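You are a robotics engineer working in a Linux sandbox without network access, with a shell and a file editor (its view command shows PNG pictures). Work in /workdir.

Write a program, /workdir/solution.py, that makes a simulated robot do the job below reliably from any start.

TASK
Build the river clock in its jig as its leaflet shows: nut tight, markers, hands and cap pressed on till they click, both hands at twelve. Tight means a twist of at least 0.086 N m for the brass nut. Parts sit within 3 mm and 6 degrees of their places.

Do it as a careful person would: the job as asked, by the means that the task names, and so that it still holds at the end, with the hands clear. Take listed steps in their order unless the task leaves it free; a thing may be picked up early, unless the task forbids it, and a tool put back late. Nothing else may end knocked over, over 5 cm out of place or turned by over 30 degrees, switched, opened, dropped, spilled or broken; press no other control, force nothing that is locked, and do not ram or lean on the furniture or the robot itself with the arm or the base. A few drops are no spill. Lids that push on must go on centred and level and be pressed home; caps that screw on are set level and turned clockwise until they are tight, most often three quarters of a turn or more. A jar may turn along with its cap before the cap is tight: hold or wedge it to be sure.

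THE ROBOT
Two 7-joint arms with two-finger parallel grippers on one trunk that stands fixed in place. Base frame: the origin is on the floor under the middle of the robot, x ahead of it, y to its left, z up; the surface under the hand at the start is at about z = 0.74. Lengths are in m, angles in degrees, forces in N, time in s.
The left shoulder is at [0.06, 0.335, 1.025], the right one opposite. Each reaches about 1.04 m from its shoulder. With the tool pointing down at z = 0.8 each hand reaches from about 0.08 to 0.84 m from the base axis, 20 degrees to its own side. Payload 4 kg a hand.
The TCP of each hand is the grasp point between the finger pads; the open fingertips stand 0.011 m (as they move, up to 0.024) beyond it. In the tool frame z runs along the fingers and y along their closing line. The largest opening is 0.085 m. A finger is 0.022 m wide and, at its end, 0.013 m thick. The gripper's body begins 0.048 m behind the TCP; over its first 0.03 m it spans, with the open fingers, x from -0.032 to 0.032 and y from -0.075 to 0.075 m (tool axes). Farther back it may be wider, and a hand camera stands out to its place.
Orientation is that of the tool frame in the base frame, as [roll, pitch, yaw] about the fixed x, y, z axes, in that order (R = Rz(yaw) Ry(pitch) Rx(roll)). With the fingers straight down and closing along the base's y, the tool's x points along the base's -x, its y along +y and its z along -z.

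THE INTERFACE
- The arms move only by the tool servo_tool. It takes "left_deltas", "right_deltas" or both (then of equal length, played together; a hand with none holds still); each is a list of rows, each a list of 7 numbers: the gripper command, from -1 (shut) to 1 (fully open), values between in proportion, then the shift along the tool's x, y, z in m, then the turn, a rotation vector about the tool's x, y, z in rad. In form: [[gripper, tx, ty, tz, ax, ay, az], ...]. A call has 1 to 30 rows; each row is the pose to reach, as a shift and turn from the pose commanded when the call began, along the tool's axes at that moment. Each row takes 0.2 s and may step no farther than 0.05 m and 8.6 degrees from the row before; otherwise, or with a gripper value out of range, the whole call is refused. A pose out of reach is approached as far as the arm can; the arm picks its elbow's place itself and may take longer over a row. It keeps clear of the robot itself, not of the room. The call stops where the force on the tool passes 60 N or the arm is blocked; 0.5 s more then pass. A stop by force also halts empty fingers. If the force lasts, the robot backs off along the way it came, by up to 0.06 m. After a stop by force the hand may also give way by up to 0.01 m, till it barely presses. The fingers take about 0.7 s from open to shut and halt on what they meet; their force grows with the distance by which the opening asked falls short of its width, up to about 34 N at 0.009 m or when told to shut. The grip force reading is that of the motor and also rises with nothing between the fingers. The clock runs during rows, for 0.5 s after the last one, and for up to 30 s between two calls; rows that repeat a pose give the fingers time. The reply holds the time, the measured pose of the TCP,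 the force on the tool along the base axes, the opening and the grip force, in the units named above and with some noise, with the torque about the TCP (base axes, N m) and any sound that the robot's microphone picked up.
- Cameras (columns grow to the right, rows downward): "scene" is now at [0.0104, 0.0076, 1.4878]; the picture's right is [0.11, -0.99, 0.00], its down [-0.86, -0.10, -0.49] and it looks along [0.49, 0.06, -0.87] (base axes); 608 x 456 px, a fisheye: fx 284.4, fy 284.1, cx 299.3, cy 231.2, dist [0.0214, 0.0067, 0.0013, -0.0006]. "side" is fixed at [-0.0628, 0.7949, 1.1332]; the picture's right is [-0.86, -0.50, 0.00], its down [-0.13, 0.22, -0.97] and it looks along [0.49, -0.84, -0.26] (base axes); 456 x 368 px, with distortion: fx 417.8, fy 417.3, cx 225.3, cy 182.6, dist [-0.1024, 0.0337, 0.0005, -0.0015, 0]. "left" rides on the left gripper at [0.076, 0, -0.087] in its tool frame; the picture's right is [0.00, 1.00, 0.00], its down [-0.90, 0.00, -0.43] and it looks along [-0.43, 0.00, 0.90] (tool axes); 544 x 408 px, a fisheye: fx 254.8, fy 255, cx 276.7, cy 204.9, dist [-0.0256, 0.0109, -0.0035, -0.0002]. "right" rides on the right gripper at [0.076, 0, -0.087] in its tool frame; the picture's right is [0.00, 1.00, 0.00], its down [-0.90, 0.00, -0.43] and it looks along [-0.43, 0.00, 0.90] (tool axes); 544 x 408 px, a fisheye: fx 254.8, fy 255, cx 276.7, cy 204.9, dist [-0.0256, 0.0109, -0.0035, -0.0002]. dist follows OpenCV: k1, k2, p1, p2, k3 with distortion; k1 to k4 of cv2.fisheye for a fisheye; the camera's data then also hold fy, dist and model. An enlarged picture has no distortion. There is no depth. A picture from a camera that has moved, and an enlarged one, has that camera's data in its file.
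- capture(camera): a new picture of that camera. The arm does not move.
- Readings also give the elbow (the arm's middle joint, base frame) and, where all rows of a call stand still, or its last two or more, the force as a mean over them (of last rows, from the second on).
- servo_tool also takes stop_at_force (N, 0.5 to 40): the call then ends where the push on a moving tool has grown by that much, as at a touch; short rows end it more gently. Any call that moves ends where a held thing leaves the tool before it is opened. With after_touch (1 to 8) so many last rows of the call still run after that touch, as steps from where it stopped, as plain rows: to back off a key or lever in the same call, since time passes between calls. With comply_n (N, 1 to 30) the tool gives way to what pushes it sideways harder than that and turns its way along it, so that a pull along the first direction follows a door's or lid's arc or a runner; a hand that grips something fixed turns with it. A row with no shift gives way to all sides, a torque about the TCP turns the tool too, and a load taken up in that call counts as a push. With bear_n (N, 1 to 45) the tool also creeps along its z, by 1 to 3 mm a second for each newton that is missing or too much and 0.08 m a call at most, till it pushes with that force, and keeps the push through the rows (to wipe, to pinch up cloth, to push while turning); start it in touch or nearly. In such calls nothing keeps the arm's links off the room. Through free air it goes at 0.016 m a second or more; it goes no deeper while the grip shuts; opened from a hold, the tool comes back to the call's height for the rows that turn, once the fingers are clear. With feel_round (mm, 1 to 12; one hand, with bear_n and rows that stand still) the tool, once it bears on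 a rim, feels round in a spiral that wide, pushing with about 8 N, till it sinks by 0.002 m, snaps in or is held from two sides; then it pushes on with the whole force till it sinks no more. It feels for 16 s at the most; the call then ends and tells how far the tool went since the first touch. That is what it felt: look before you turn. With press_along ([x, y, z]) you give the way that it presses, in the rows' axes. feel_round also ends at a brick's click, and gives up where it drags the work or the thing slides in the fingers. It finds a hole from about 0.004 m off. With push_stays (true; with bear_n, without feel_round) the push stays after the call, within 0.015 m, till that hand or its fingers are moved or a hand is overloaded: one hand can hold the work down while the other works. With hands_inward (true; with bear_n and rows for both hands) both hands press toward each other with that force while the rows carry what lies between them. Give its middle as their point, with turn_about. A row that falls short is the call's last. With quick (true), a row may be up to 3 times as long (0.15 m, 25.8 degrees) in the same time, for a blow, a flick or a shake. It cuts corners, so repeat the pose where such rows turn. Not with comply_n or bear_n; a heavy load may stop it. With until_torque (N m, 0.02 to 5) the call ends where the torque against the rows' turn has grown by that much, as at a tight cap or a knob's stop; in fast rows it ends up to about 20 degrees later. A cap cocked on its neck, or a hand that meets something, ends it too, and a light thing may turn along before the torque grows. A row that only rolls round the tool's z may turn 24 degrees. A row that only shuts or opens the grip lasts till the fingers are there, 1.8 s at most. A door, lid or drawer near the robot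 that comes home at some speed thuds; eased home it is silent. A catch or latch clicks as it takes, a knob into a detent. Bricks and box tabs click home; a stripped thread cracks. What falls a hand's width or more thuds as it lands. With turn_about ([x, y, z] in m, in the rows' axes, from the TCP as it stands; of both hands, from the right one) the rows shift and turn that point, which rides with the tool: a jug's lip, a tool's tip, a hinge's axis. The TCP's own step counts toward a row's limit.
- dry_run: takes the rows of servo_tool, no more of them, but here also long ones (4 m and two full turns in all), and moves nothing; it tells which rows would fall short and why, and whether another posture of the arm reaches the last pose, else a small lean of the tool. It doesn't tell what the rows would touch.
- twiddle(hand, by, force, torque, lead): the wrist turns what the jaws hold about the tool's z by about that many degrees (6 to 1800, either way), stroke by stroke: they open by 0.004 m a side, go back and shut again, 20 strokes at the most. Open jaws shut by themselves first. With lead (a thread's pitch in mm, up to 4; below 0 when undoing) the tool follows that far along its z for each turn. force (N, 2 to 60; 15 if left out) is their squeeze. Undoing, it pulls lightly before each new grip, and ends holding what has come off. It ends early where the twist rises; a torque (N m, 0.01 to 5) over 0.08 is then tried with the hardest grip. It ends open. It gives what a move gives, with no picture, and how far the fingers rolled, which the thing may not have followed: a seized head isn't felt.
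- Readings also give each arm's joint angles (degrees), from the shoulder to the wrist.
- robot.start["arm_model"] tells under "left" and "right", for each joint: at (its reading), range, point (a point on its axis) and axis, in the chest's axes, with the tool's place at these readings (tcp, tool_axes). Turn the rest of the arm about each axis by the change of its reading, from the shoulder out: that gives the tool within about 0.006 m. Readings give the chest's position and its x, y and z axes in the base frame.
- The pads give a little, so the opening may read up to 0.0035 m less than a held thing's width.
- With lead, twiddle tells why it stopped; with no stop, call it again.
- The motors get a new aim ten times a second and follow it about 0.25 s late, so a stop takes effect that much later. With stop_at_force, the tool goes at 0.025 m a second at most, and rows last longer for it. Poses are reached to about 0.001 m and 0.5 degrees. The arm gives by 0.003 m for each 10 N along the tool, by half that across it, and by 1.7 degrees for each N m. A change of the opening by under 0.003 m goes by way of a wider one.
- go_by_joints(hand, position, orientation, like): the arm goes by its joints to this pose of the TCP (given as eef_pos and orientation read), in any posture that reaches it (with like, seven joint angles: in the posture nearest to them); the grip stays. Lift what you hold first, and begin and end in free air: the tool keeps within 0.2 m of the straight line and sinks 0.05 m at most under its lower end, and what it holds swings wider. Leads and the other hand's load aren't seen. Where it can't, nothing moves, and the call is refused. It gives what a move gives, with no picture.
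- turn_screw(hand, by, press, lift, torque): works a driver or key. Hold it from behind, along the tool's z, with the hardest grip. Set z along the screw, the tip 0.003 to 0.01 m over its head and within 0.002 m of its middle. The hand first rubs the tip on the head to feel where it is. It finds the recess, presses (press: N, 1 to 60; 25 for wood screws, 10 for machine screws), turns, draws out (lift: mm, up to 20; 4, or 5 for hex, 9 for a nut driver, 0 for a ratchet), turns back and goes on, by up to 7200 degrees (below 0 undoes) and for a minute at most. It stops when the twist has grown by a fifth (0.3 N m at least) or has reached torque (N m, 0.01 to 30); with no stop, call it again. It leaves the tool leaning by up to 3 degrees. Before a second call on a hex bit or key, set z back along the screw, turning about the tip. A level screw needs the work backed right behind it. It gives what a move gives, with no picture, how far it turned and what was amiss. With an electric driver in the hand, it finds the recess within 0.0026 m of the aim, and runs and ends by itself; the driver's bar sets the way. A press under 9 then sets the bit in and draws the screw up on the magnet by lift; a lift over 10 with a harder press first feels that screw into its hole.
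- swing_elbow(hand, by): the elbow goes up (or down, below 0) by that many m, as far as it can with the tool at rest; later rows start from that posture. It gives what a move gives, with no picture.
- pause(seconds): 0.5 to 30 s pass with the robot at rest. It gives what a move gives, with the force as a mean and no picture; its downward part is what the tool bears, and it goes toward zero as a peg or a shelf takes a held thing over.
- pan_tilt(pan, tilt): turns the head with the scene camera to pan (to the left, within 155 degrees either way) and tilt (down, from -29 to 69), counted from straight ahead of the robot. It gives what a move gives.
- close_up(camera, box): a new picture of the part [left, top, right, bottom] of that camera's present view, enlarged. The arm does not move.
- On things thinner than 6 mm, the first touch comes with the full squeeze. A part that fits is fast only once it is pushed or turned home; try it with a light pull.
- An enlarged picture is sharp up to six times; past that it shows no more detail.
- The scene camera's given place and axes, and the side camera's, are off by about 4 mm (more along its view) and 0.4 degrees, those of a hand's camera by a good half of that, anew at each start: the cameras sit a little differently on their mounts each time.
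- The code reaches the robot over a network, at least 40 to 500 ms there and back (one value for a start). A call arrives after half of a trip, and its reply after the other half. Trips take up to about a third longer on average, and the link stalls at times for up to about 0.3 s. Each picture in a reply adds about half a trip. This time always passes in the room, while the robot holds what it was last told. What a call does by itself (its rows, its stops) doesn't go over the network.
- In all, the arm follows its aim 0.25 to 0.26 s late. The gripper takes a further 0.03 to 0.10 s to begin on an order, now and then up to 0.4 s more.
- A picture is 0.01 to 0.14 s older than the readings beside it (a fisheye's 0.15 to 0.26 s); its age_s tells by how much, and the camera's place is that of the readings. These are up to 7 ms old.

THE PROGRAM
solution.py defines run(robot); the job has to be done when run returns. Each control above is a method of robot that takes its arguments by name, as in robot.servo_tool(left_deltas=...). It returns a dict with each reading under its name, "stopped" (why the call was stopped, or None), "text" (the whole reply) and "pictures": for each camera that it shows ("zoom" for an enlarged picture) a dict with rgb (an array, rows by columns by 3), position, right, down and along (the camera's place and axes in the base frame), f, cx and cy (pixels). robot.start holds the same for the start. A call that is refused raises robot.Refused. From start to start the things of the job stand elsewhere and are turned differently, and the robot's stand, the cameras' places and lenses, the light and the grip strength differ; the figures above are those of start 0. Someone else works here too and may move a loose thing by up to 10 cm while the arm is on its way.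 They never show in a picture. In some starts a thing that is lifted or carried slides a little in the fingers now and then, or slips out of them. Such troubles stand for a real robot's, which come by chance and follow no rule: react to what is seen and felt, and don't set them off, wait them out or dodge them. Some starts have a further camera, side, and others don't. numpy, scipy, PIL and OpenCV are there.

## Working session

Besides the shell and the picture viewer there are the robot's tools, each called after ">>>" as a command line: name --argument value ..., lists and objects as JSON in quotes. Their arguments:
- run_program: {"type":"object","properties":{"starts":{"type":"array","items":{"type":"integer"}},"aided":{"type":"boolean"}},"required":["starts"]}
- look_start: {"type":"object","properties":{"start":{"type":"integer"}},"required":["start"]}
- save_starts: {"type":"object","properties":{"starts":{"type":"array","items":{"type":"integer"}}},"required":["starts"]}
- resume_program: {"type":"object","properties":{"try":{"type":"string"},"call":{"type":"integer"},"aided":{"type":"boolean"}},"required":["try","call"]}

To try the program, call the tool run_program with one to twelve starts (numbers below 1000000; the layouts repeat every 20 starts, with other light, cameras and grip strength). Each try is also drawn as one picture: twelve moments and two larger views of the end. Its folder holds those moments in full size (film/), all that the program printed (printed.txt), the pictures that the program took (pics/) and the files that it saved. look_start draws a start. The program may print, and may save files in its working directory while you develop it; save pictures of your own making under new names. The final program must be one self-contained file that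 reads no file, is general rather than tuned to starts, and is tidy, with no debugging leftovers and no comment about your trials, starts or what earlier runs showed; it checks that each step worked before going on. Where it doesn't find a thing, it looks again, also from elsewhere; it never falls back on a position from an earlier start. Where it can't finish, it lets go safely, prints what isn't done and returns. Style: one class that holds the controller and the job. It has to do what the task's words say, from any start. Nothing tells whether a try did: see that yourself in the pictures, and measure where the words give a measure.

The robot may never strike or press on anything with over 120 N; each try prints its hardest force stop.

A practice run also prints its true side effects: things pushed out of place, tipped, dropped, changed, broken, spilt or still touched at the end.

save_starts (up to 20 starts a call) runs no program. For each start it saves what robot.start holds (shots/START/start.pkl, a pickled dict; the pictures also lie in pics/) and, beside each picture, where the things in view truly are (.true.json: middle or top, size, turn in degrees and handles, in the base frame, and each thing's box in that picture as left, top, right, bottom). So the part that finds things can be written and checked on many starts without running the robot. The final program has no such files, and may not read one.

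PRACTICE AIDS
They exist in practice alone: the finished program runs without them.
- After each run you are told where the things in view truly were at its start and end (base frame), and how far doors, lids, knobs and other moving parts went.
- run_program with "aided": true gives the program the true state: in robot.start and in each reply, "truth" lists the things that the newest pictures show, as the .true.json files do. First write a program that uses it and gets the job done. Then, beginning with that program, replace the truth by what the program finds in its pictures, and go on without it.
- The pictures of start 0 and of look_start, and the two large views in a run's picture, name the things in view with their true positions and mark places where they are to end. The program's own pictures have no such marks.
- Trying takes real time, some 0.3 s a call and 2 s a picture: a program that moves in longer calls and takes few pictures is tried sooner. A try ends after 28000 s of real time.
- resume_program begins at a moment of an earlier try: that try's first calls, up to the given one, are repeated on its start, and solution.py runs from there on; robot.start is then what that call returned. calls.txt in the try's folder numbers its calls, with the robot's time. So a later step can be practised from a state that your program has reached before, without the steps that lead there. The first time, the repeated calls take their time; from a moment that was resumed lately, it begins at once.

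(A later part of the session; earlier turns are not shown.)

```bash
cd /workdir && wc -l dev/*.py && sed -n 1,400p dev/clock.py
```

```text
   28 dev/an3.py
   23 dev/an5.py
   39 dev/ba0.py
  100 dev/base.py
  962 dev/clock.py
   29 dev/e1.py
   10 dev/e10.py
   17 dev/e11.py
   13 dev/e12.py
   25 dev/e13.py
   45 dev/e14.py
   10 dev/e15.py
   28 dev/e2.py
   20 dev/e3.py
   22 dev/e4.py
   17 dev/e5.py
   21 dev/e6.py
   12 dev/e7.py
   16 dev/e8.py
   23 dev/e9.py
    7 dev/ed.py
   41 dev/kin.py
   55 dev/meas.py
    7 dev/mk.py
   16 dev/mont.py
    9 dev/ov.py
   78 dev/vis.py
   67 dev/wrap.py
 1740 total
"""Build the river clock in its jig, step by step as its leaflet shows.

The left hand sets the movement and the dial, the right hand all the small parts. Things are
first spotted in a top view of the bench, then measured by fitting their outlines to close-ups
of a hand camera, and at last set home by touch.

Lengths are in m and angles in degrees. The pose of a thing is [x, y, z, yaw]; the yaw of the
jig and of the dial points to twelve o'clock. The yaw of a tool is that of its x axis.
"""

import itertools
from functools import partial
from types import SimpleNamespace

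import cv2
import numpy as np
from scipy import ndimage
from scipy.optimize import linear_sum_assignment
from scipy.spatial.transform import Rotation

MM = 0.001
UP = np.array([0.0, 0.0, 1.0])
TRIES = 2

# The robot.
FULL_OPENING = 0.085
CAMERA_PLACE = np.array([0.076, 0.0, -0.087])
CAMERA_TURN = Rotation.from_euler("zy", [90, -25.5], degrees=True)
INWARD = {"left": -90, "right": 90}
PARKING = {"left": (0.42, 0.42, 1.04), "right": (0.45, -0.27, 1.04)}
ELBOW_UP = [10, 15, 0, 95, 0, 70, 90]

# Heights of the bench and of what stands on it.
BENCH = 0.74
TRAY = BENCH + 16 * MM
POCKET = BENCH + 49 * MM
RISER = BENCH + 50 * MM
POSTS = BENCH + 68 * MM
FACE = BENCH + 86 * MM
SHAFT_TIP = BENCH + 113 * MM
CRUISE = BENCH + 175 * MM

# Sizes of the large parts.
CASE_WIDTH, CASE_HEIGHT, BUSH_WIDTH = 56 * MM, 16 * MM, 8 * MM
DIAL_RADIUS, DIAL_THICKNESS, HOUR_RADIUS = 90 * MM, 18 * MM, 63 * MM
RISER_RADIUS, DIAL_GRIP_RADIUS = 55 * MM, 87 * MM
NUT_TORQUE, NUT_LEAD = 0.13, 1.0

# The least score of an outline that counts as found.
FOUND = 0.25


def small_part(looks, blade=(), **millimetres):
    """Describe a small part.

    looks: its length, width (mm), brightness and redness in a top view of its tray
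    blade: half width, shoulder and tip of a clock hand (mm)
    radius, wall, bore, stem: its shape; seat: height of its underside over the bench once home
    bite: height of the gripping fingertips over its underside
    entry: how near to its seat it must be to have found its hole or shaft
    """
    sizes = {name: size * MM for name, size in {"bore": 0, "stem": 0, **millimetres}.items()}
    sizes["seat"] += BENCH
    return SimpleNamespace(looks=np.array(looks), blade=np.array(blade) * MM, **sizes)


RUBBER = small_part((29, 27, -0.8, 0.05), radius=14, wall=3, bore=4.25, seat=65, bite=-6,
                    entry=12)
STEEL = small_part((25, 24, 0.3, 0.1), radius=11.5, wall=2, bore=4.25, seat=86, bite=-5,
                   entry=7)
NUT = small_part((24, 21, -0.1, 1.25), radius=9.4, wall=6, bore=4.25, seat=88, bite=-2.5, entry=9)
BRASS = small_part((20, 18, 0.0, 1.3), radius=8, wall=5.5, stem=10, seat=86, bite=1.5, entry=8)
MAPLE = small_part((16, 14.5, 0.45, 0.45), radius=6, wall=5.5, stem=10, seat=86, bite=1.5,
                   entry=8)
HOUR = small_part((47, 18, 0.6, 0.1), (5.3, 29, 37.8), radius=6.7, wall=6.5, bore=2.8,
                  seat=95.3, bite=1, entry=4)
MINUTE = small_part((60, 18, 0.6, 0.1), (3.9, 43, 51.5), radius=6.7, wall=6.5, bore=2.0,
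                    seat=102.2, bite=1, entry=4)
CAP = small_part((17.5, 14, -0.15, 1.05), radius=6.3, wall=6.3, seat=108.3, bite=1.5, entry=3)


# --- Geometry ------------------------------------------------------------------------------------

def tool(yaw, roll=180):
    """The orientation of a tool: fingers down at a roll of 180, level at 90."""
    return Rotation.from_euler("xyz", [roll, 0, yaw], degrees=True)


def yawed(angle):
    return Rotation.from_euler("z", angle, degrees=True)


def toward(angle):
    return yawed(angle).apply([1.0, 0.0, 0.0])


def bearing(vector):
    return float(np.degrees(np.arctan2(vector[1], vector[0])))


def wrap(angle, period=360):
    return (angle + period / 2) % period - period / 2


def at(point, z):
    """The point at another height."""
    return np.array([point[0], point[1], z])


def apart(a, b):
    """The level distance between two points."""
    return float(np.hypot(a[0] - b[0], a[1] - b[1]))


def outside(point, low, high):
    """The level distance of a point from the rectangle between two corners."""
    return apart(point, np.clip(point[:2], low, high))


def fingertip(opening):
    """How far the fingertips stand beyond the TCP at an opening."""
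    return np.sqrt(0.057 ** 2 - (opening / 2 - 0.0055) ** 2) - 0.0324


def line(start, end, step):
    """Evenly spaced tool poses that lead from one pose to another."""
    shift, turn = end[0] - start[0], (start[1].inv() * end[1]).as_rotvec()
    count = int(max(np.linalg.norm(shift) / step, np.linalg.norm(turn) / 0.125)) + 1
    return [(start[0] + shift * share, start[1] * Rotation.from_rotvec(turn * share))
            for share in np.arange(1, count + 1) / count]


# --- Outlines: rows of a point and the direction of the edge there, in a thing's own frame -------

def arc(radius, z, centre=(0, 0), first=0, last=360, count=40):
    angle = np.radians(first + (last - first) * (np.arange(count) + 0.5) / count)
    cos, sin, zero = np.cos(angle), np.sin(angle), np.zeros(count)
    points = np.stack([centre[0] + radius * cos, centre[1] + radius * sin, z + zero], 1)
    return np.stack([points, np.stack([-sin, cos, zero], 1)], 1)


def chain(corners, count=8):
    corners = np.array(corners, float)
    share = (np.arange(count)[:, None] + 0.5) / count
    return np.concatenate([
        np.stack([a + (b - a) * share, np.tile((b - a) / np.linalg.norm(b - a), (count, 1))], 1)
        for a, b in zip(corners, corners[1:])])


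def frame(near, far, side, z):
    return chain([(near, -side, z), (far, -side, z), (far, side, z), (near, side, z),
                  (near, -side, z)], 12)


def jig_outline():
    posts = [arc(7 * MM, 67 * MM, (49.5 * MM * x, 49.5 * MM * y), count=10)
             for x in (-1, 1) for y in (-1, 1)]
    rims = [frame(-half, half, half, 54 * MM) for half in (28.7 * MM, 37.8 * MM)]
    return np.concatenate([frame(-99.5 * MM, 80.5 * MM, 85 * MM, 16 * MM), *rims, *posts])


def case_outline(eye):
    """The movement's black case against its ground, as seen from eye."""
    half, chamfer, sides = CASE_WIDTH / 2, 1.5 * MM, []
    for angle in (0, 90, 180, 270):
        z = chamfer if eye @ toward(angle) > half else CASE_HEIGHT - chamfer
        sides.append(chain(yawed(angle).apply([(half, -0.9 * half, z), (half, 0.9 * half, z)]), 16))
    return np.concatenate(sides)


def hole_radius(hour):
    return 3.65 * MM if hour % 3 else 5 * MM


def dial_outline(holes=True):
    edges = [arc(DIAL_RADIUS, 0, first=-150, last=150, count=60),
             chain([(-79 * MM, -42 * MM, 0), (-79 * MM, 42 * MM, 0)], 20)]
    if holes:
        edges += [arc(hole_radius(hour), 0, HOUR_RADIUS * toward(-30 * hour), count=8)
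                  for hour in range(12)]
    return np.concatenate(edges)


def part_outline(part, eye):
    """A small part as seen from eye."""
    if part.blade.size:
        half, shoulder, tip = part.blade
        corners = [(part.radius, half), (shoulder, half), (tip, 0), (shoulder, -half),
                   (part.radius, -half)]
        edges = [arc(part.radius, part.wall, count=24), chain([(*c, 3 * MM) for c in corners])]
    else:
        near = bearing(eye)
        edges = [arc(part.radius, part.wall, first=near + 90, last=near + 270, count=24),
                 arc(part.radius, 0, first=near - 90, last=near + 90, count=16)]
    if part.bore:
        edges.append(arc(part.bore, part.wall, count=16))
    return np.concatenate(edges)


def finger_outline(opening):
    """The pads' ends in the tool frame."""
    inner, z, half = opening / 2 - 0.4 * MM, fingertip(opening) - 2.5 * MM, 11 * MM
    outer = inner + 7.5 * MM
    return np.concatenate([
        chain([(half, side * outer, z - 5 * MM), (half, side * outer, z), (half, side * inner, z),
               (-half, side * inner, z), (-half, side * inner, z - 18 * MM)])
        for side in (-1, 1)])


# --- Pictures ------------------------------------------------------------------------------------

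def project(view, points):
    """The pixels of points in a close-up."""
    ray = (points - view.origin) @ view.axes
    return (view.centre + view.f * ray[..., :2] / np.maximum(ray[..., 2:], MM)).astype("f4")


def placed(outline, poses):
    """Both ends of every small piece of an outline, for every pose."""
    x, y, z = np.moveaxis(np.stack([outline[:, 0], outline[:, 0] + outline[:, 1] * MM], 1), -1, 0)
    yaw = np.radians(poses[:, 3, None, None])
    cos, sin = np.cos(yaw), np.sin(yaw)
    turned = np.stack([cos * x - sin * y, sin * x + cos * y, z + 0 * yaw], -1)
    return turned + poses[:, None, None, :3]


def edge_scores(view, tensor, outline, poses):
    """How well the picture's edges run along the outline, for every pose."""
    ends = project(view, placed(outline, poses))
    way = ends[:, :, 1] - ends[:, :, 0]
    u, v = np.moveaxis(way / (np.linalg.norm(way, axis=-1, keepdims=True) + 1e-9), -1, 0)
    sample = cv2.remap(tensor, np.ascontiguousarray(ends[:, :, 0]), None, cv2.INTER_LINEAR)
    uu, uv, vv = np.moveaxis(sample, -1, 0)
    along = uu * u * u + 2 * uv * u * v + vv * v * v
    across, along = np.sqrt(np.abs(uu + vv - along)), np.sqrt(np.abs(along))
    return (across / (across + 0.06) - along / (along + 0.06)).mean(1)


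def fit(view, outline, guess, spans, step):
    """The pose within spans of a guess at which an outline fits a view best, and its score."""
    best, spans = np.array(guess, float), np.array(spans, float)
    pixels = view.f / ((best[:3] + outline[:, 0].mean(0) - view.origin) @ view.axes[:, 2])
    unit = np.array([1, 1, 1, np.degrees(1 / np.hypot(*outline[:, 0, :2].T).max())])
    image = np.log(view.rgb.astype("f4") + 12)
    while True:
        blur = max(1.2, 0.7 * step * pixels)
        soft = cv2.GaussianBlur(image, (0, 0), blur)
        du, dv = (cv2.Sobel(soft, -1, *order, scale=blur / 8) for order in ((1, 0), (0, 1)))
        tensor = np.dstack([(du * du).mean(2), (du * dv).mean(2), (dv * dv).mean(2)])
        counts = np.ceil(spans / (step * unit) - 1e-6).astype(int)
        grid = np.array(list(itertools.product(*(range(-n, n + 1) for n in counts))))
        poses = best + grid * step * unit
        batches = np.array_split(poses, len(poses) * len(outline) // 100000 + 1)
        scores = np.concatenate([edge_scores(view, tensor, outline, batch) for batch in batches])
        best = poses[scores.argmax()]
        if step * pixels < 0.5 or step < 0.1 * MM:
            return best, float(scores.max())
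        spans, step = (spans > 0) * unit * step, step / 2


def fit_solid(view, outline_from, guess, spans, step):
    """Like fit, for an outline that depends on where in the thing's frame it is seen from."""
    def outline(pose):
        return outline_from(yawed(-pose[3]).apply(view.origin - pose[:3]))

    rough, _ = fit(view, outline(np.array(guess)), guess, spans, step)
    finer = np.where(np.array(spans) > 0, [step, step, step, 3], 0)
    return fit(view, outline(rough), rough, finer, step / 2)


def top_view(views, z):
    """The views joined to a picture of the bench at one height, 1 mm a pixel, and its points."""
    x, y = np.meshgrid(np.arange(0.27, 0.78, MM), np.arange(-0.46, 0.54, MM), indexing="ij")
    points = np.stack([x, y, np.full_like(x, z)], -1)
    picture, nearest = np.zeros(points.shape, "f4"), np.ones(x.shape)
    for view in views:
        pixels = project(view, points)
        middle = (np.array(view.rgb.shape[1::-1]) - 1) / 2
        off_middle = np.abs(pixels / middle - 1).max(-1)
        better = off_middle < nearest
        picture[better] = cv2.remap(view.rgb, pixels, None, cv2.INTER_LINEAR)[better]
        nearest[better] = off_middle[better]
    return picture + 1, points


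def blobs(mask, picture, points, least, most):
    """The patches of a mask with an area (square mm) between two bounds, the largest first."""
    labels, _ = ndimage.label(ndimage.binary_opening(mask, np.ones((4, 4))))
    found = []
    for number, box in enumerate(ndimage.find_objects(labels), 1):
        inside = labels[box] == number
        if least <= inside.sum() <= most:
            spots = points[box][inside]
            middle, sides, angle = cv2.minAreaRect((spots[:, :2] / MM).astype("f4"))
            found.append(SimpleNamespace(
                area=len(spots), centre=at(np.array(middle) * MM, spots[0, 2]),
                length=max(sides) + 1, width=min(sides) + 1,
                yaw=wrap(angle + 90 * (sides[1] > sides[0]), 180),
                colour=picture[box][inside].mean(0)))
    return sorted(found, key=lambda blob: -blob.area)


def best_view(views, point):
    """The view that has a point nearest to its middle."""
    return min(views, key=lambda view: np.abs(
        project(view, point) / view.rgb.shape[1::-1] - 0.5).max())


def spot_jig(views):
    """The jig's rough pose, from its two red pins; None if it isn't seen."""
    picture, points = top_view(views, RISER)
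    red, green, blue = np.moveaxis(picture, -1, 0)
    pins = blobs((red > 2.2 * green) & (red > 2.2 * blue), picture, points, 30, 900)
    for a, b in itertools.combinations(pins[:6], 2):
        if 0.04 < apart(a.centre, b.centre) < 0.065:
            yaw = wrap(bearing(a.centre - b.centre) + 90, 180)
            guess = at((a.centre + b.centre) / 2 + 84 * MM * toward(yaw), BENCH)
            pose, score = fit(best_view(views, guess), jig_outline(), [*guess, yaw],
                              [0.015, 0.015, 0, 15], 3 * MM)
            if score > 0.6 * FOUND:
                return pose
    return None


def spot_movement(views):
    """The movement's rough pose, from its black case; None if it isn't seen."""
    picture, points = top_view(views, BENCH + CASE_HEIGHT / 2)
    soft = cv2.blur(picture, (3, 3))
    most, least = soft.max(-1), soft.min(-1)
    dark = (most < 0.6 * np.median(most[most > 2])) & (most < 1.5 * least) & (most > 2)
    for blob in blobs(dark, picture, points, 1200, 7000):
        guess = at(blob.centre, BENCH)
        pose, score = fit_solid(best_view(views, guess), case_outline, [*guess, blob.yaw],
                                [0.015, 0.015, 0, 45], 3 * MM)
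        if score > 1.4 * FOUND:
            return pose
    return None


def fit_dial(view, guess, span):
    """The pose of the dial's face near a point, whichever way it is turned, and its score."""
    rim, _ = fit(view, arc(DIAL_RADIUS, 0), [*guess, 0], [span, span, 0, 0], 3 * MM)
    return fit(view, dial_outline(), rim, [4 * MM, 4 * MM, 0, 180], 2 * MM)


def spot_dial(views):
    """The rough pose of the dial's face, from its blue river; None if it isn't seen."""
    picture, points = top_view(views, RISER + DIAL_THICKNESS)
    river = picture[..., 2] > 1.25 * picture[..., 0] + 10
    for blob in blobs(river, picture, points, 1500, 15000):
        pose, score = fit_dial(best_view(views, blob.centre), blob.centre, 0.04)
        if score > 0.8 * FOUND:
            return pose
    return None


def spot_parts(views, parts):
    """Pairs of a part and its rough pose, for those of the parts that lie on the green trays."""
    picture, points = top_view(views, TRAY + 4 * MM)
    red, green, blue = np.moveaxis(picture, -1, 0)
    tray = (green > 1.18 * red) & (green > 1.03 * blue)
    found = blobs(ndimage.binary_fill_holes(tray) & ~tray, picture, points, 60, 1500)
    if not found:
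        return []
    shade = np.median(green[tray])
    looks = np.array([[blob.length, blob.width, np.log(blob.colour[0] / shade),
                       np.log(blob.colour[0] / blob.colour[2])] for blob in found])
    unlike = np.array([np.linalg.norm((looks - part.looks) / [4, 4, 0.3, 0.3], axis=1)
                       for part in parts]).clip(0, 3)
    pairs = []
    for row, column in zip(*linear_sum_assignment(unlike ** 2)):
        part, blob = parts[row], found[column]
        if unlike[row, column] < 3:
            to_hub = (part.radius - part.blade[2]) / 2 if part.blade.size else 0
            pairs.append((part, np.r_[at(blob.centre + to_hub * toward(blob.yaw), TRAY), blob.yaw]))
    return pairs


class ClockBuilder:
    """The controller of both arms, and the job."""

    def __init__(self, robot):
        self.robot = robot
        self.state = dict(robot.start)
        self.lens = dict(robot.start["pictures"])
        self.aim = {hand: self.pose(hand) for hand in PARKING}
        self.gap = {hand: FULL_OPENING for hand in PARKING}
        self.taken_from = {}
        self.camera_shift = {camera: np.zeros(3) for camera in ("left", "right", "scene")}
        self.clicks = 0
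        self.views, self.stock = [], []
        self.loose = [RUBBER, STEEL, NUT, *[BRASS] * 4, *[MAPLE] * 8, HOUR, MINUTE, CAP]
        self.jig = self.axis = self.twelve = None

    # --- Readings and moves ----------------------------------------------------------------------

    def call(self, control, **arguments):
        reply = getattr(self.robot, control)(**arguments)
        self.state.update(reply)
        self.clicks += any(row.startswith("heard") and ("snap" in row or "click" in row)
```

```bash
cd /workdir && sed -n 400,900p dev/clock.py
```

```text
        self.clicks += any(row.startswith("heard") and ("snap" in row or "click" in row)
                           for row in reply["text"].splitlines())
        return reply

    def pose(self, hand):
        turn = Rotation.from_euler("xyz", self.state[f"{hand}_orientation"], degrees=True)
        return np.array(self.state[f"{hand}_eef_pos"]), turn

    def height(self, hand):
        return self.state[f"{hand}_eef_pos"][2]

    def holds(self, hand, width=None):
        """Whether the fingers are shut on something, or on something of that width."""
        opening = self.state[f"{hand}_opening"]
        fits = opening > 2 * MM if width is None else abs(opening - width) < 2.5 * MM
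        return self.gap[hand] == 0 and fits

    def follow(self, hand, poses, **options):
        """Lead the tool through poses; False if it was stopped, which only touch may do."""
        grip = float(np.clip(2 * self.gap[hand] / FULL_OPENING - 1, -1, 1))
        for first in range(0, len(poses), 24):
            leg = poses[first:first + 24]
            origin, back = self.aim[hand][0], self.aim[hand][1].inv()
            rows = [[grip, *back.apply(place - origin).tolist(),
                     *(back * turn).as_rotvec().tolist()] for place, turn in leg]
            reply = self.call("servo_tool", **{f"{hand}_deltas": rows}, **options)
            self.aim[hand] = leg[-1]
            if reply["stopped"] or "out of reach" in reply["text"]:
                if "row's line" in reply["text"]:
                    self.aim[hand] = self.nearest([(origin, back.inv()), *leg], self.pose(hand)[0])
                else:
                    self.aim[hand] = self.pose(hand)
                if not (options and reply["stopped"]):
                    raise RuntimeError(f"the {hand} arm: {reply['stopped'] or 'out of reach'}")
                return False
        return True

    @staticmethod
    def nearest(poses, point):
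        """The pose on a path that is nearest to a point."""
        fine = [pose for a, b in zip(poses, poses[1:]) for pose in line(a, b, 0.2 * MM)]
        return min(fine, key=lambda pose: np.linalg.norm(pose[0] - point))

    def move(self, hand, place, turn=None, step=0.04, **options):
        end = (np.array(place), self.aim[hand][1] if turn is None else turn)
        return self.follow(hand, line(self.aim[hand], end, step), **options)

    def shift(self, hand, by, step=0.04, **options):
        return self.move(hand, self.aim[hand][0] + by, step=step, **options)

    def grip(self, hand, gap):
        """Set the fingers to a gap; 0 shuts them with their whole force."""
        self.gap[hand] = gap
        self.follow(hand, [self.aim[hand]])

    def settle(self, hand, place, turn=None, via=(), **options):
        """Come down on a place ever more slowly, which is how the arm stands most exactly."""
        turn = self.aim[hand][1] if turn is None else turn
        corners = [self.aim[hand], *via, (place + 22 * MM * UP, turn)]
        poses = [pose for a, b in zip(corners, corners[1:]) for pose in line(a, b, 0.04)]
        poses += [(place + over * MM * UP, turn) for over in (15, 10, 7, 5, 3, 1.5, 0)]
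        if not self.follow(hand, poses, **options):
            return False
        here, stands = self.pose(hand)
        slip = (turn.inv() * stands).as_rotvec()
        share = 1 if np.linalg.norm(here - place) > 2 * MM or np.linalg.norm(slip) > 0.02 else 0.5
        self.aim[hand] = (place + share * (here - place), turn * Rotation.from_rotvec(share * slip))
        return True

    def travel(self, hand, place, turn, gap=None):
        """Go up, across over everything on the bench and down to a place."""
        self.rise(hand, CRUISE)
        if gap is not None:
            self.gap[hand] = gap
        self.settle(hand, place, turn, [(at(place, max(CRUISE, place[2] + 22 * MM)), turn)])

    def rise(self, hand, z):
        """Go straight up to a height, gently at first; open fingers that lie level back off."""
        place, turn = self.aim[hand]
        along = turn.apply(UP)
        if place[2] > z - 5 * MM:
            return
        if along[2] > -0.5 and self.gap[hand] > 0:
            self.shift(hand, -0.05 * along, step=6 * MM)
            place = self.aim[hand][0]
        clear = (at(place, min(z, place[2] + 15 * MM)), turn)
        self.follow(hand, line((place, turn), clear, 5.1 * MM)
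                    + line(clear, (at(place, z), turn), 0.025))

    def park(self, hand):
        place, turn = np.array(PARKING[hand]), tool(INWARD[hand])
        if np.linalg.norm(self.aim[hand][0] - place) > 0.02:
            self.rise(hand, CRUISE)
            self.move(hand, place, turn)

    def probe(self, hand, place, force, step=2.5 * MM):
        """Go over a place and down to it, but no farther than a touch of that force."""
        start, turn = self.aim[hand]
        over = (at(place, start[2] - MM), turn)
        poses = line(self.aim[hand], over, 0.01) + line(over, (place, turn), step)
        return not self.follow(hand, poses, stop_at_force=force)

    def relax(self, hand):
        """After bearing on something, make the pose the arm has the one it is told."""
        self.call("go_by_joints", hand=hand, position=list(self.state[f"{hand}_eef_pos"]),
                  orientation=list(self.state[f"{hand}_orientation"]),
                  like=list(self.state[f"{hand}_joint angles"]))
        self.aim[hand] = self.pose(hand)

    def feel(self, hand, force, width=3):
        """Feel round for the hole under what is held."""
        along = self.aim[hand][1].inv().apply(-UP).round().tolist()
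        if self.follow(hand, [self.aim[hand]] * 3, bear_n=force, feel_round=width,
                       press_along=along):
            self.relax(hand)

    def lower(self, hand, place, entry):
        """Bring the TCP down to within entry of a place, feeling for the way where held up."""
        clicks = self.clicks
        self.probe(hand, place - 4 * MM * UP, 4)
        while self.height(hand) > place[2] + entry and self.clicks == clicks:
            before = self.height(hand)
            if self.holds(hand):
                self.feel(hand, 10)
            if self.height(hand) > place[2] + entry and self.clicks == clicks:
                self.probe(hand, at(self.aim[hand][0], place[2] - 4 * MM), 4)
                if self.height(hand) > before - MM:
                    raise RuntimeError("it didn't go down to its seat")

    def take(self, hand, width):
        """Shut the fingers on a thing of that width."""
        self.grip(hand, 0)
        self.taken_from[hand] = (self.aim[hand], width)
        if not self.holds(hand, width):
            self.grip(hand, width + 12 * MM)
            raise RuntimeError("the fingers missed it")

    def put_back(self, hand):
        """Set what the hand holds down where it was taken from, and let go."""
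        if self.holds(hand):
            (place, turn), width = self.taken_from[hand]
            self.travel(hand, place + 0.025 * UP, turn)
            self.probe(hand, place - 2 * MM * UP, 4)
            self.grip(hand, width + 12 * MM)

    # --- Looking ---------------------------------------------------------------------------------

    def look(self, camera, point, half):
        """A close-up of what lies within half of a point."""
        lens = self.lens[camera]
        if camera == "scene":
            origin = lens["position"]
            axes = np.array([lens["right"], lens["down"], lens["along"]]).T
        else:
            tcp, turn = self.pose(camera)
            origin, axes = tcp + turn.apply(CAMERA_PLACE), (turn * CAMERA_TURN).as_matrix()
        ray = (point - origin) @ axes
        aside = np.hypot(*ray[:2]) + 1e-9
        middle = [lens["cx"], lens["cy"]] + lens["f"] * np.arctan2(aside, ray[2]) * ray[:2] / aside
        reach = max(30, lens["f"] * half / np.linalg.norm(ray))
        size = np.array(lens["rgb"].shape[1::-1])
        box = np.r_[np.clip(middle - reach, 0, size - 20), np.clip(middle + reach, 20, size)]
        zoom = self.call("close_up", camera=camera, box=box.astype(int).tolist())["pictures"]["zoom"]
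        view = SimpleNamespace(
            rgb=zoom["rgb"], f=zoom["f"], centre=np.array([zoom["cx"], zoom["cy"]]),
            axes=np.array([zoom["right"], zoom["down"], zoom["along"]]).T)
        if camera == "scene":
            view.origin = zoom["position"] + self.camera_shift[camera]
        else:
            view.origin = (origin + zoom["position"]) / 2 + turn.apply(self.camera_shift[camera])
            view.tcp = view.origin - turn.apply(CAMERA_PLACE + self.camera_shift[camera])
            view.in_tool = turn.inv().as_matrix() @ view.axes
        return view

    def look_down(self, hand, point, over, half, gap=None):
        """A close-up of a point from the hand's camera right above it."""
        place = point + over * UP - CAMERA_PLACE[0] * toward(INWARD[hand])
        self.travel(hand, place, tool(INWARD[hand]), gap)
        return self.look(hand, point, half)

    def calibrate(self, hand):
        """Learn from the sight of its own fingers how the hand's camera sits on its mount."""
        shifts = []
        for gap in (0.06, 0.03):
            self.grip(hand, gap)
            tcp, turn = self.pose(hand)
            view = self.look(hand, tcp + turn.apply(0.02 * UP), gap / 2 + 0.02)
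            view.origin, view.axes = CAMERA_PLACE, view.in_tool
            pose, score = fit(view, finger_outline(self.state[f"{hand}_opening"]), [0, 0, 0, 0],
                              [8 * MM, 8 * MM, 8 * MM, 0], MM)
            if score > FOUND:
                shifts.append(-pose[:3])
        if not shifts:
            raise RuntimeError(f"the {hand} camera doesn't show its fingers")
        self.camera_shift[hand] = np.mean(shifts, 0)

    def surveys(self, hand):
        """Views of the bench: the last ones, new ones from the head, then some from the hand."""
        yield self.views
        for arm in PARKING:
            self.park(arm)
        self.views = [self.look("scene", np.array([0.48, y, TRAY]), 0.22)
                      for y in (0.34, 0.07, -0.2)]
        yield self.views
        side = np.sign(PARKING[hand][1])
        views = [self.look_down(hand, np.array([x, side * y, TRAY]), 0.3, 0.2)
                 for x, y in ((0.4, 0.3), (0.55, 0.3), (0.55, 0.08), (0.4, 0.08))]
        yield views

    # --- The jig and the movement ----------------------------------------------------------------

    def prepare(self):
        """Bring the arms clear of the room and of the head's view, and find the jig."""
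        for hand, place in PARKING.items():
            self.call("go_by_joints", hand=hand, position=list(place),
                      orientation=[180, 0, INWARD[hand]], like=ELBOW_UP)
            self.aim[hand] = self.pose(hand)
        self.call("pan_tilt", pan=6, tilt=58)
        self.lens["scene"] = self.call("capture", camera="scene")["pictures"]["scene"]
        for views in self.surveys("left"):
            rough = spot_jig(views) if views else None
            if rough is None:
                continue
            self.look_down("left", at(rough, POCKET), 0.13, 0.12)
            self.calibrate("left")
            view = self.look("left", at(rough, POCKET), 0.12)
            self.jig, score = fit(view, jig_outline(), rough, [0.025, 0.025, 0, 5], 3 * MM)
            if score > 0.6 * FOUND:
                if views is self.views:
                    self.camera_shift["scene"] += (self.jig - rough)[:3]
                    for view in views:
                        view.origin = view.origin + (self.jig - rough)[:3]
                return
        raise RuntimeError("it isn't to be seen")

    def movement_grip(self, movement, dial):
        """The yaw, width and fingertip height of a grip that has room round the movement."""
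        def room(yaw):
            ends = [movement[:3] + reach * toward(yaw + 90) for reach in np.linspace(-.06, .06, 7)]
            return min(min(apart(end, dial) - DIAL_RADIUS - 0.02,
                           outside(yawed(-self.jig[3]).apply(end - self.jig[:3]),
                                   (-0.1, -0.085), (0.08, 0.085))) for end in ends)

        for yaw in wrap(movement[3], 90) + np.array([-90, 0]):
            if room(yaw) > 0:
                return yaw, CASE_WIDTH, BENCH + CASE_HEIGHT / 2
        return wrap(bearing(movement - dial) + 90, 180) - 90, BUSH_WIDTH, BENCH + 22 * MM

    def fetch_movement(self):
        for views in self.surveys("left"):
            movement, dial = spot_movement(views), spot_dial(views)
            if movement is None or dial is None:
                continue
            yaw, width, z = self.movement_grip(movement, dial)
            self.travel("left", at(movement, BENCH + 0.1), tool(yaw), width + 0.019)
            view = self.look("left", at(movement, BENCH + CASE_HEIGHT), 0.06)
            movement, score = fit_solid(view, case_outline, movement, [0.012, 0.012, 0, 9], 2 * MM)
            if score < 1.3 * FOUND:
                continue
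            if width == CASE_WIDTH:
                yaw += wrap(movement[3] - yaw, 90)
            if not self.settle("left", at(movement, z + fingertip(width)), tool(yaw),
                               [(at(movement, BENCH + 0.09), tool(yaw))], stop_at_force=8):
                raise RuntimeError("the fingers met something on their way down")
            self.take("left", width)
            self.shift("left", 0.022 * UP, step=5 * MM)
            overhang = DIAL_RADIUS + 0.05 - apart(movement, dial)
            if overhang > 0:
                self.shift("left", overhang * toward(bearing(movement - dial)), step=0.01)
            return
        raise RuntimeError("it isn't to be seen")

    def set_movement(self):
        if not self.holds("left"):
            self.fetch_movement()
        (taken, turn), width = self.taken_from["left"]
        yaw = bearing(turn.apply([1, 0, 0]))
        drop = taken[2] - BENCH
        self.travel("left", at(self.jig, POSTS + 0.02 + drop),
                    tool(yaw + wrap(self.jig[3] - yaw, 90)))
        self.lower("left", at(self.jig, POCKET + drop), 2.5 * MM)
        self.grip("left", width + 0.012)
        self.park("left")

    def check_movement(self):
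        self.look_down("right", at(self.jig, POCKET), 0.13, 0.12)
        self.calibrate("right")
        view = self.look("right", at(self.jig, POCKET + CASE_HEIGHT), 0.05)
        movement, score = fit_solid(view, case_outline, [*at(self.jig, POCKET), self.jig[3]],
                                    [8 * MM, 8 * MM, 0, 10], 2 * MM)
        if score < FOUND or apart(movement, self.jig) > 2.5 * MM:
            raise RuntimeError("it isn't in the pocket")
        self.axis = movement[:3]

    # --- The dial --------------------------------------------------------------------------------

    def dial_grip(self, dial):
        """Where on the rim to grip and from which side, both as angles from twelve o'clock.

        The fingers must pass between the jig's posts, the hand must clear the riser while the
        dial goes into the jig, and the arm must reach both places.
        """
        riser = yawed(-self.jig[3]).apply(dial[:3] - self.jig[:3])

        def cost(grip):
            rim, side = grip
            behind = yawed(-side).apply(riser - DIAL_GRIP_RADIUS * toward(rim))
            room = min(outside(behind, (0, -0.046), (0.4, 0.046)),
                       outside(behind, (0.06, -0.095), (0.22, 0))) - RISER_RADIUS
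            there, here = side + dial[3], side + self.jig[3]
            return (0.3 * abs(side - rim) + 0.1 * abs(rim - 100) + 1000 * max(0, 0.025 - room)
                    + max(0, 100 - there) + max(0, there - 135) + 10 * max(0, there - 148)
                    + max(0, here - 125))

        return min(((rim, rim + skew) for rim in range(84, 117, 2) for skew in range(-10, 27, 2)),
                   key=cost)

    def fetch_dial(self):
        for views in self.surveys("left"):
            dial = spot_dial(views)
            if dial is None:
                continue
            self.park("right")
            view = self.look_down("left", dial[:3], 0.13, 0.115, 0.032)
            dial, score = fit_dial(view, dial[:3], 0.015)
            if score < FOUND:
                continue
            dial[3] = wrap(dial[3])
            rim, side = np.array(self.dial_grip(dial)) + dial[3]
            place = at(dial, RISER + 11 * MM) + DIAL_GRIP_RADIUS * toward(rim)
            ready = place + 0.045 * toward(side)
            self.settle("left", ready, tool(side - 90, 97),
                        [(at(ready, CRUISE + 0.05), tool(side - 90)),
                         (at(ready, CRUISE - 0.025), tool(side - 90, 97))])
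            if not self.move("left", place, tool(side - 90, 97), step=5 * MM, stop_at_force=5):
                raise RuntimeError("the fingers met something on their way in")
            self.take("left", DIAL_THICKNESS)
            self.move("left", place + 14 * MM * UP, tool(side - 90, 90), step=2.5 * MM)
            self.dial_in_hand = (yawed(90 - side).apply(at(dial, place[2]) - place),
                                 dial[3] + 90 - side)
            return
        raise RuntimeError("it isn't to be seen")

    def set_dial(self):
        if not self.holds("left", DIAL_THICKNESS):
            self.fetch_dial()
        reach, twist = self.dial_in_hand
        middle = at(self.axis, SHAFT_TIP + 0.015 + DIAL_THICKNESS / 2)
        self.rise("left", middle[2] + 0.022)
        yaw = self.jig[3] - twist
        for _ in range(4):
            self.settle("left", middle - yawed(yaw).apply(reach), tool(yaw, 90))
            face = middle + DIAL_THICKNESS / 2 * UP
            view = self.look_down("right", face, 0.11, 0.115)
            dial, score = fit(view, dial_outline(), [*face, self.jig[3]], [0.02, 0.02, 0, 20], 3 * MM)
            dial, score = fit(view, dial_outline(), dial, [2 * MM, 2 * MM, 6 * MM, 2], MM)
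            if score < FOUND:
                raise RuntimeError("it isn't seen in the fingers")
            tcp, turn = self.pose("left")
            stands = bearing(turn.apply([1, 0, 0]))
            reach, twist = yawed(-stands).apply(at(dial, tcp[2]) - tcp), dial[3] - stands
            yaw = self.jig[3] - twist
            if apart(dial, middle) < 2.5 * MM and abs(dial[3] - self.jig[3]) < 1.5:
                break
        self.dial_in_hand = (reach, twist)
        place = middle - yawed(yaw).apply(reach)
        self.move("left", place, tool(yaw, 90), step=2 * MM)
        self.lower("left", at(place, POSTS + DIAL_THICKNESS / 2), 4 * MM)
        self.grip("left", 0.028)
        self.park("left")

    def check_dial(self, holes=True):
        view = self.look_down("right", at(self.axis, FACE), 0.13, 0.115)
        dial, score = fit(view, dial_outline(holes), [*at(self.axis, FACE), self.jig[3]],
                          [6 * MM, 6 * MM, 4 * MM, 10], 2 * MM)
        if (score < FOUND or apart(dial, self.jig) > 3 * MM or abs(dial[2] - FACE) > 3 * MM
                or abs(dial[3] - self.jig[3]) > 5.5):
            raise RuntimeError("the dial doesn't sit right in the jig")
        self.axis, self.twelve = dial[:3], dial[3]

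    # --- The small parts -------------------------------------------------------------------------

    def guesses(self, part):
        """Rough poses of a loose part, from ever newer looks at the bench."""
        for number, views in enumerate(self.surveys("right")):
            if number or not self.stock:
                self.stock = spot_parts(views, self.loose)
            for index, (kind, pose) in enumerate(self.stock):
                if kind is part:
                    del self.stock[index]
                    yield pose
                    break

    def used(self, part):
        del self.loose[[kind is part for kind in self.loose].index(True)]

    def fetch(self, part):
        width = 2 * part.radius
        for guess in self.guesses(part):
            yaw = guess[3] if part.blade.size else 90 if part.stem else 120
            self.travel("right", guess[:3] + 0.055 * UP, tool(yaw), width + 0.011)
            pose, score = self.see(part, guess, 0.01, 12)
            if score < FOUND:
                continue
            place = pose[:3] + (part.bite + fingertip(width)) * UP
            turn = tool(pose[3] if part.blade.size else yaw)
            if not self.settle("right", place, turn, stop_at_force=8):
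                if self.height("right") > place[2] + 2 * MM:
                    raise RuntimeError("the fingers met something on their way down")
            self.take("right", width)
            return
        raise RuntimeError("it isn't to be seen")

    def see(self, part, guess, span, turn):
        """The pose of a small part near a guess, and its score."""
        guess = np.array(guess)
        reach = part.blade[2] / 2 if part.blade.size else 0
        view = self.look("right", guess[:3] + reach * toward(guess[3]), 0.04 + reach / 2)
        self.view = view
        return fit_solid(view, partial(part_outline, part), guess,
                         [span, span, 0, turn if part.blade.size else 0], 1.5 * MM)

    def offer(self, part, target, yaw):
        """Carry a part over its target; return the TCP's place for its seat."""
        width = 2 * part.radius
        if not self.holds("right", width):
            self.fetch(part)
        drop = self.taken_from["right"][0][0][2] - TRAY
        underside = (FACE + part.stem if part.stem else SHAFT_TIP) + 0.016
        self.travel("right", at(target, underside + drop), tool(yaw))
        if not self.holds("right", width):
            raise RuntimeError("it slipped out of the fingers")
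        tcp, turn = self.pose("right")
        held, score = self.see(part, [*(tcp + turn.apply(drop * UP)), yaw], 4 * MM, 10)
        offset = at(held[:3] - self.view.tcp, 0) if score > FOUND else np.zeros(3)
        if part.blade.size and score > FOUND:
            self.move("right", self.aim["right"][0], yawed(yaw - held[3]) * self.aim["right"][1])
        return at(target, part.seat + drop) - offset

    def release(self, part):
        self.grip("right", 2 * part.radius + 5.5 * MM)
        self.used(part)

    def confirm(self, part, yaw=0):
        """See from above that a part sits on the shaft; return its pose."""
        self.rise("right", SHAFT_TIP + 0.03)
        self.gap["right"] = 2 * part.radius + 0.02
        self.settle("right", at(self.axis, SHAFT_TIP + 0.035))
        pose, score = self.see(part, [*at(self.axis, part.seat), yaw], 4 * MM, 12)
        if score < 0.6 * FOUND or apart(pose, self.axis) > 2.5 * MM:
            raise RuntimeError("it doesn't sit on the shaft")
        return pose

    def set_washer(self, part):
        self.lower("right", self.offer(part, self.axis, 90), part.entry)
        self.release(part)
        self.confirm(part)

    def set_nut(self):
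        self.lower("right", self.offer(NUT, self.axis, 130), NUT.entry)
        if self.height("right") > NUT.seat + 5.5 * MM + NUT.bite + fingertip(2 * NUT.radius):
            self.feel("right", 6)
        place, turn = self.aim["right"]
        self.follow("right", line((place, turn), (place, yawed(-140) * turn), MM), bear_n=4)
        self.relax("right")
        self.grip("right", 2 * NUT.radius + 8 * MM)
        self.shift("right", 4.5 * MM * UP, step=1.6 * MM)
        for _ in range(6):
            reply = self.call("twiddle", hand="right", by=720, force=15, torque=NUT_TORQUE,
                              lead=NUT_LEAD)
            self.aim["right"], self.gap["right"] = self.pose("right"), self.state["right_opening"]
            if "rose to the torque" in reply["text"]:
                break
        else:
            raise RuntimeError("it doesn't come tight")
        self.used(NUT)
        self.confirm(NUT)

    def click(self, part, place):
        """Press a held part home until it clicks, and let go of it."""
        clicks = self.clicks
        self.lower("right", place, part.entry)
        if self.clicks == clicks:
            self.probe("right", at(self.aim["right"][0], place[2] - 9 * MM), 15, 1.5 * MM)
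        self.release(part)
        if self.clicks == clicks:
            here = self.aim["right"][0]
            self.shift("right", 0.016 * UP, step=5 * MM)
            self.grip("right", 2 * part.bore + MM if part.bore else 0)
            self.probe("right", at(here, part.seat + part.wall + fingertip(0) - 0.01), 20, 1.5 * MM)
        if self.clicks == clicks:
            raise RuntimeError("it didn't click")

    def set_marker(self, hour):
        part = MAPLE if hour % 3 else BRASS
        hole = at(self.axis + HOUR_RADIUS * toward(self.twelve - 30 * hour), FACE)
        place = self.offer(part, hole, 90)
        seen, score = fit(self.view, arc(hole_radius(hour), 0), [*hole, 0], [4 * MM, 4 * MM, 0, 0], MM)
        if score > FOUND:
            place += seen[:3] - hole
            self.twelve += wrap(bearing(seen[:3] - self.axis) - bearing(hole - self.axis)) / 2
```

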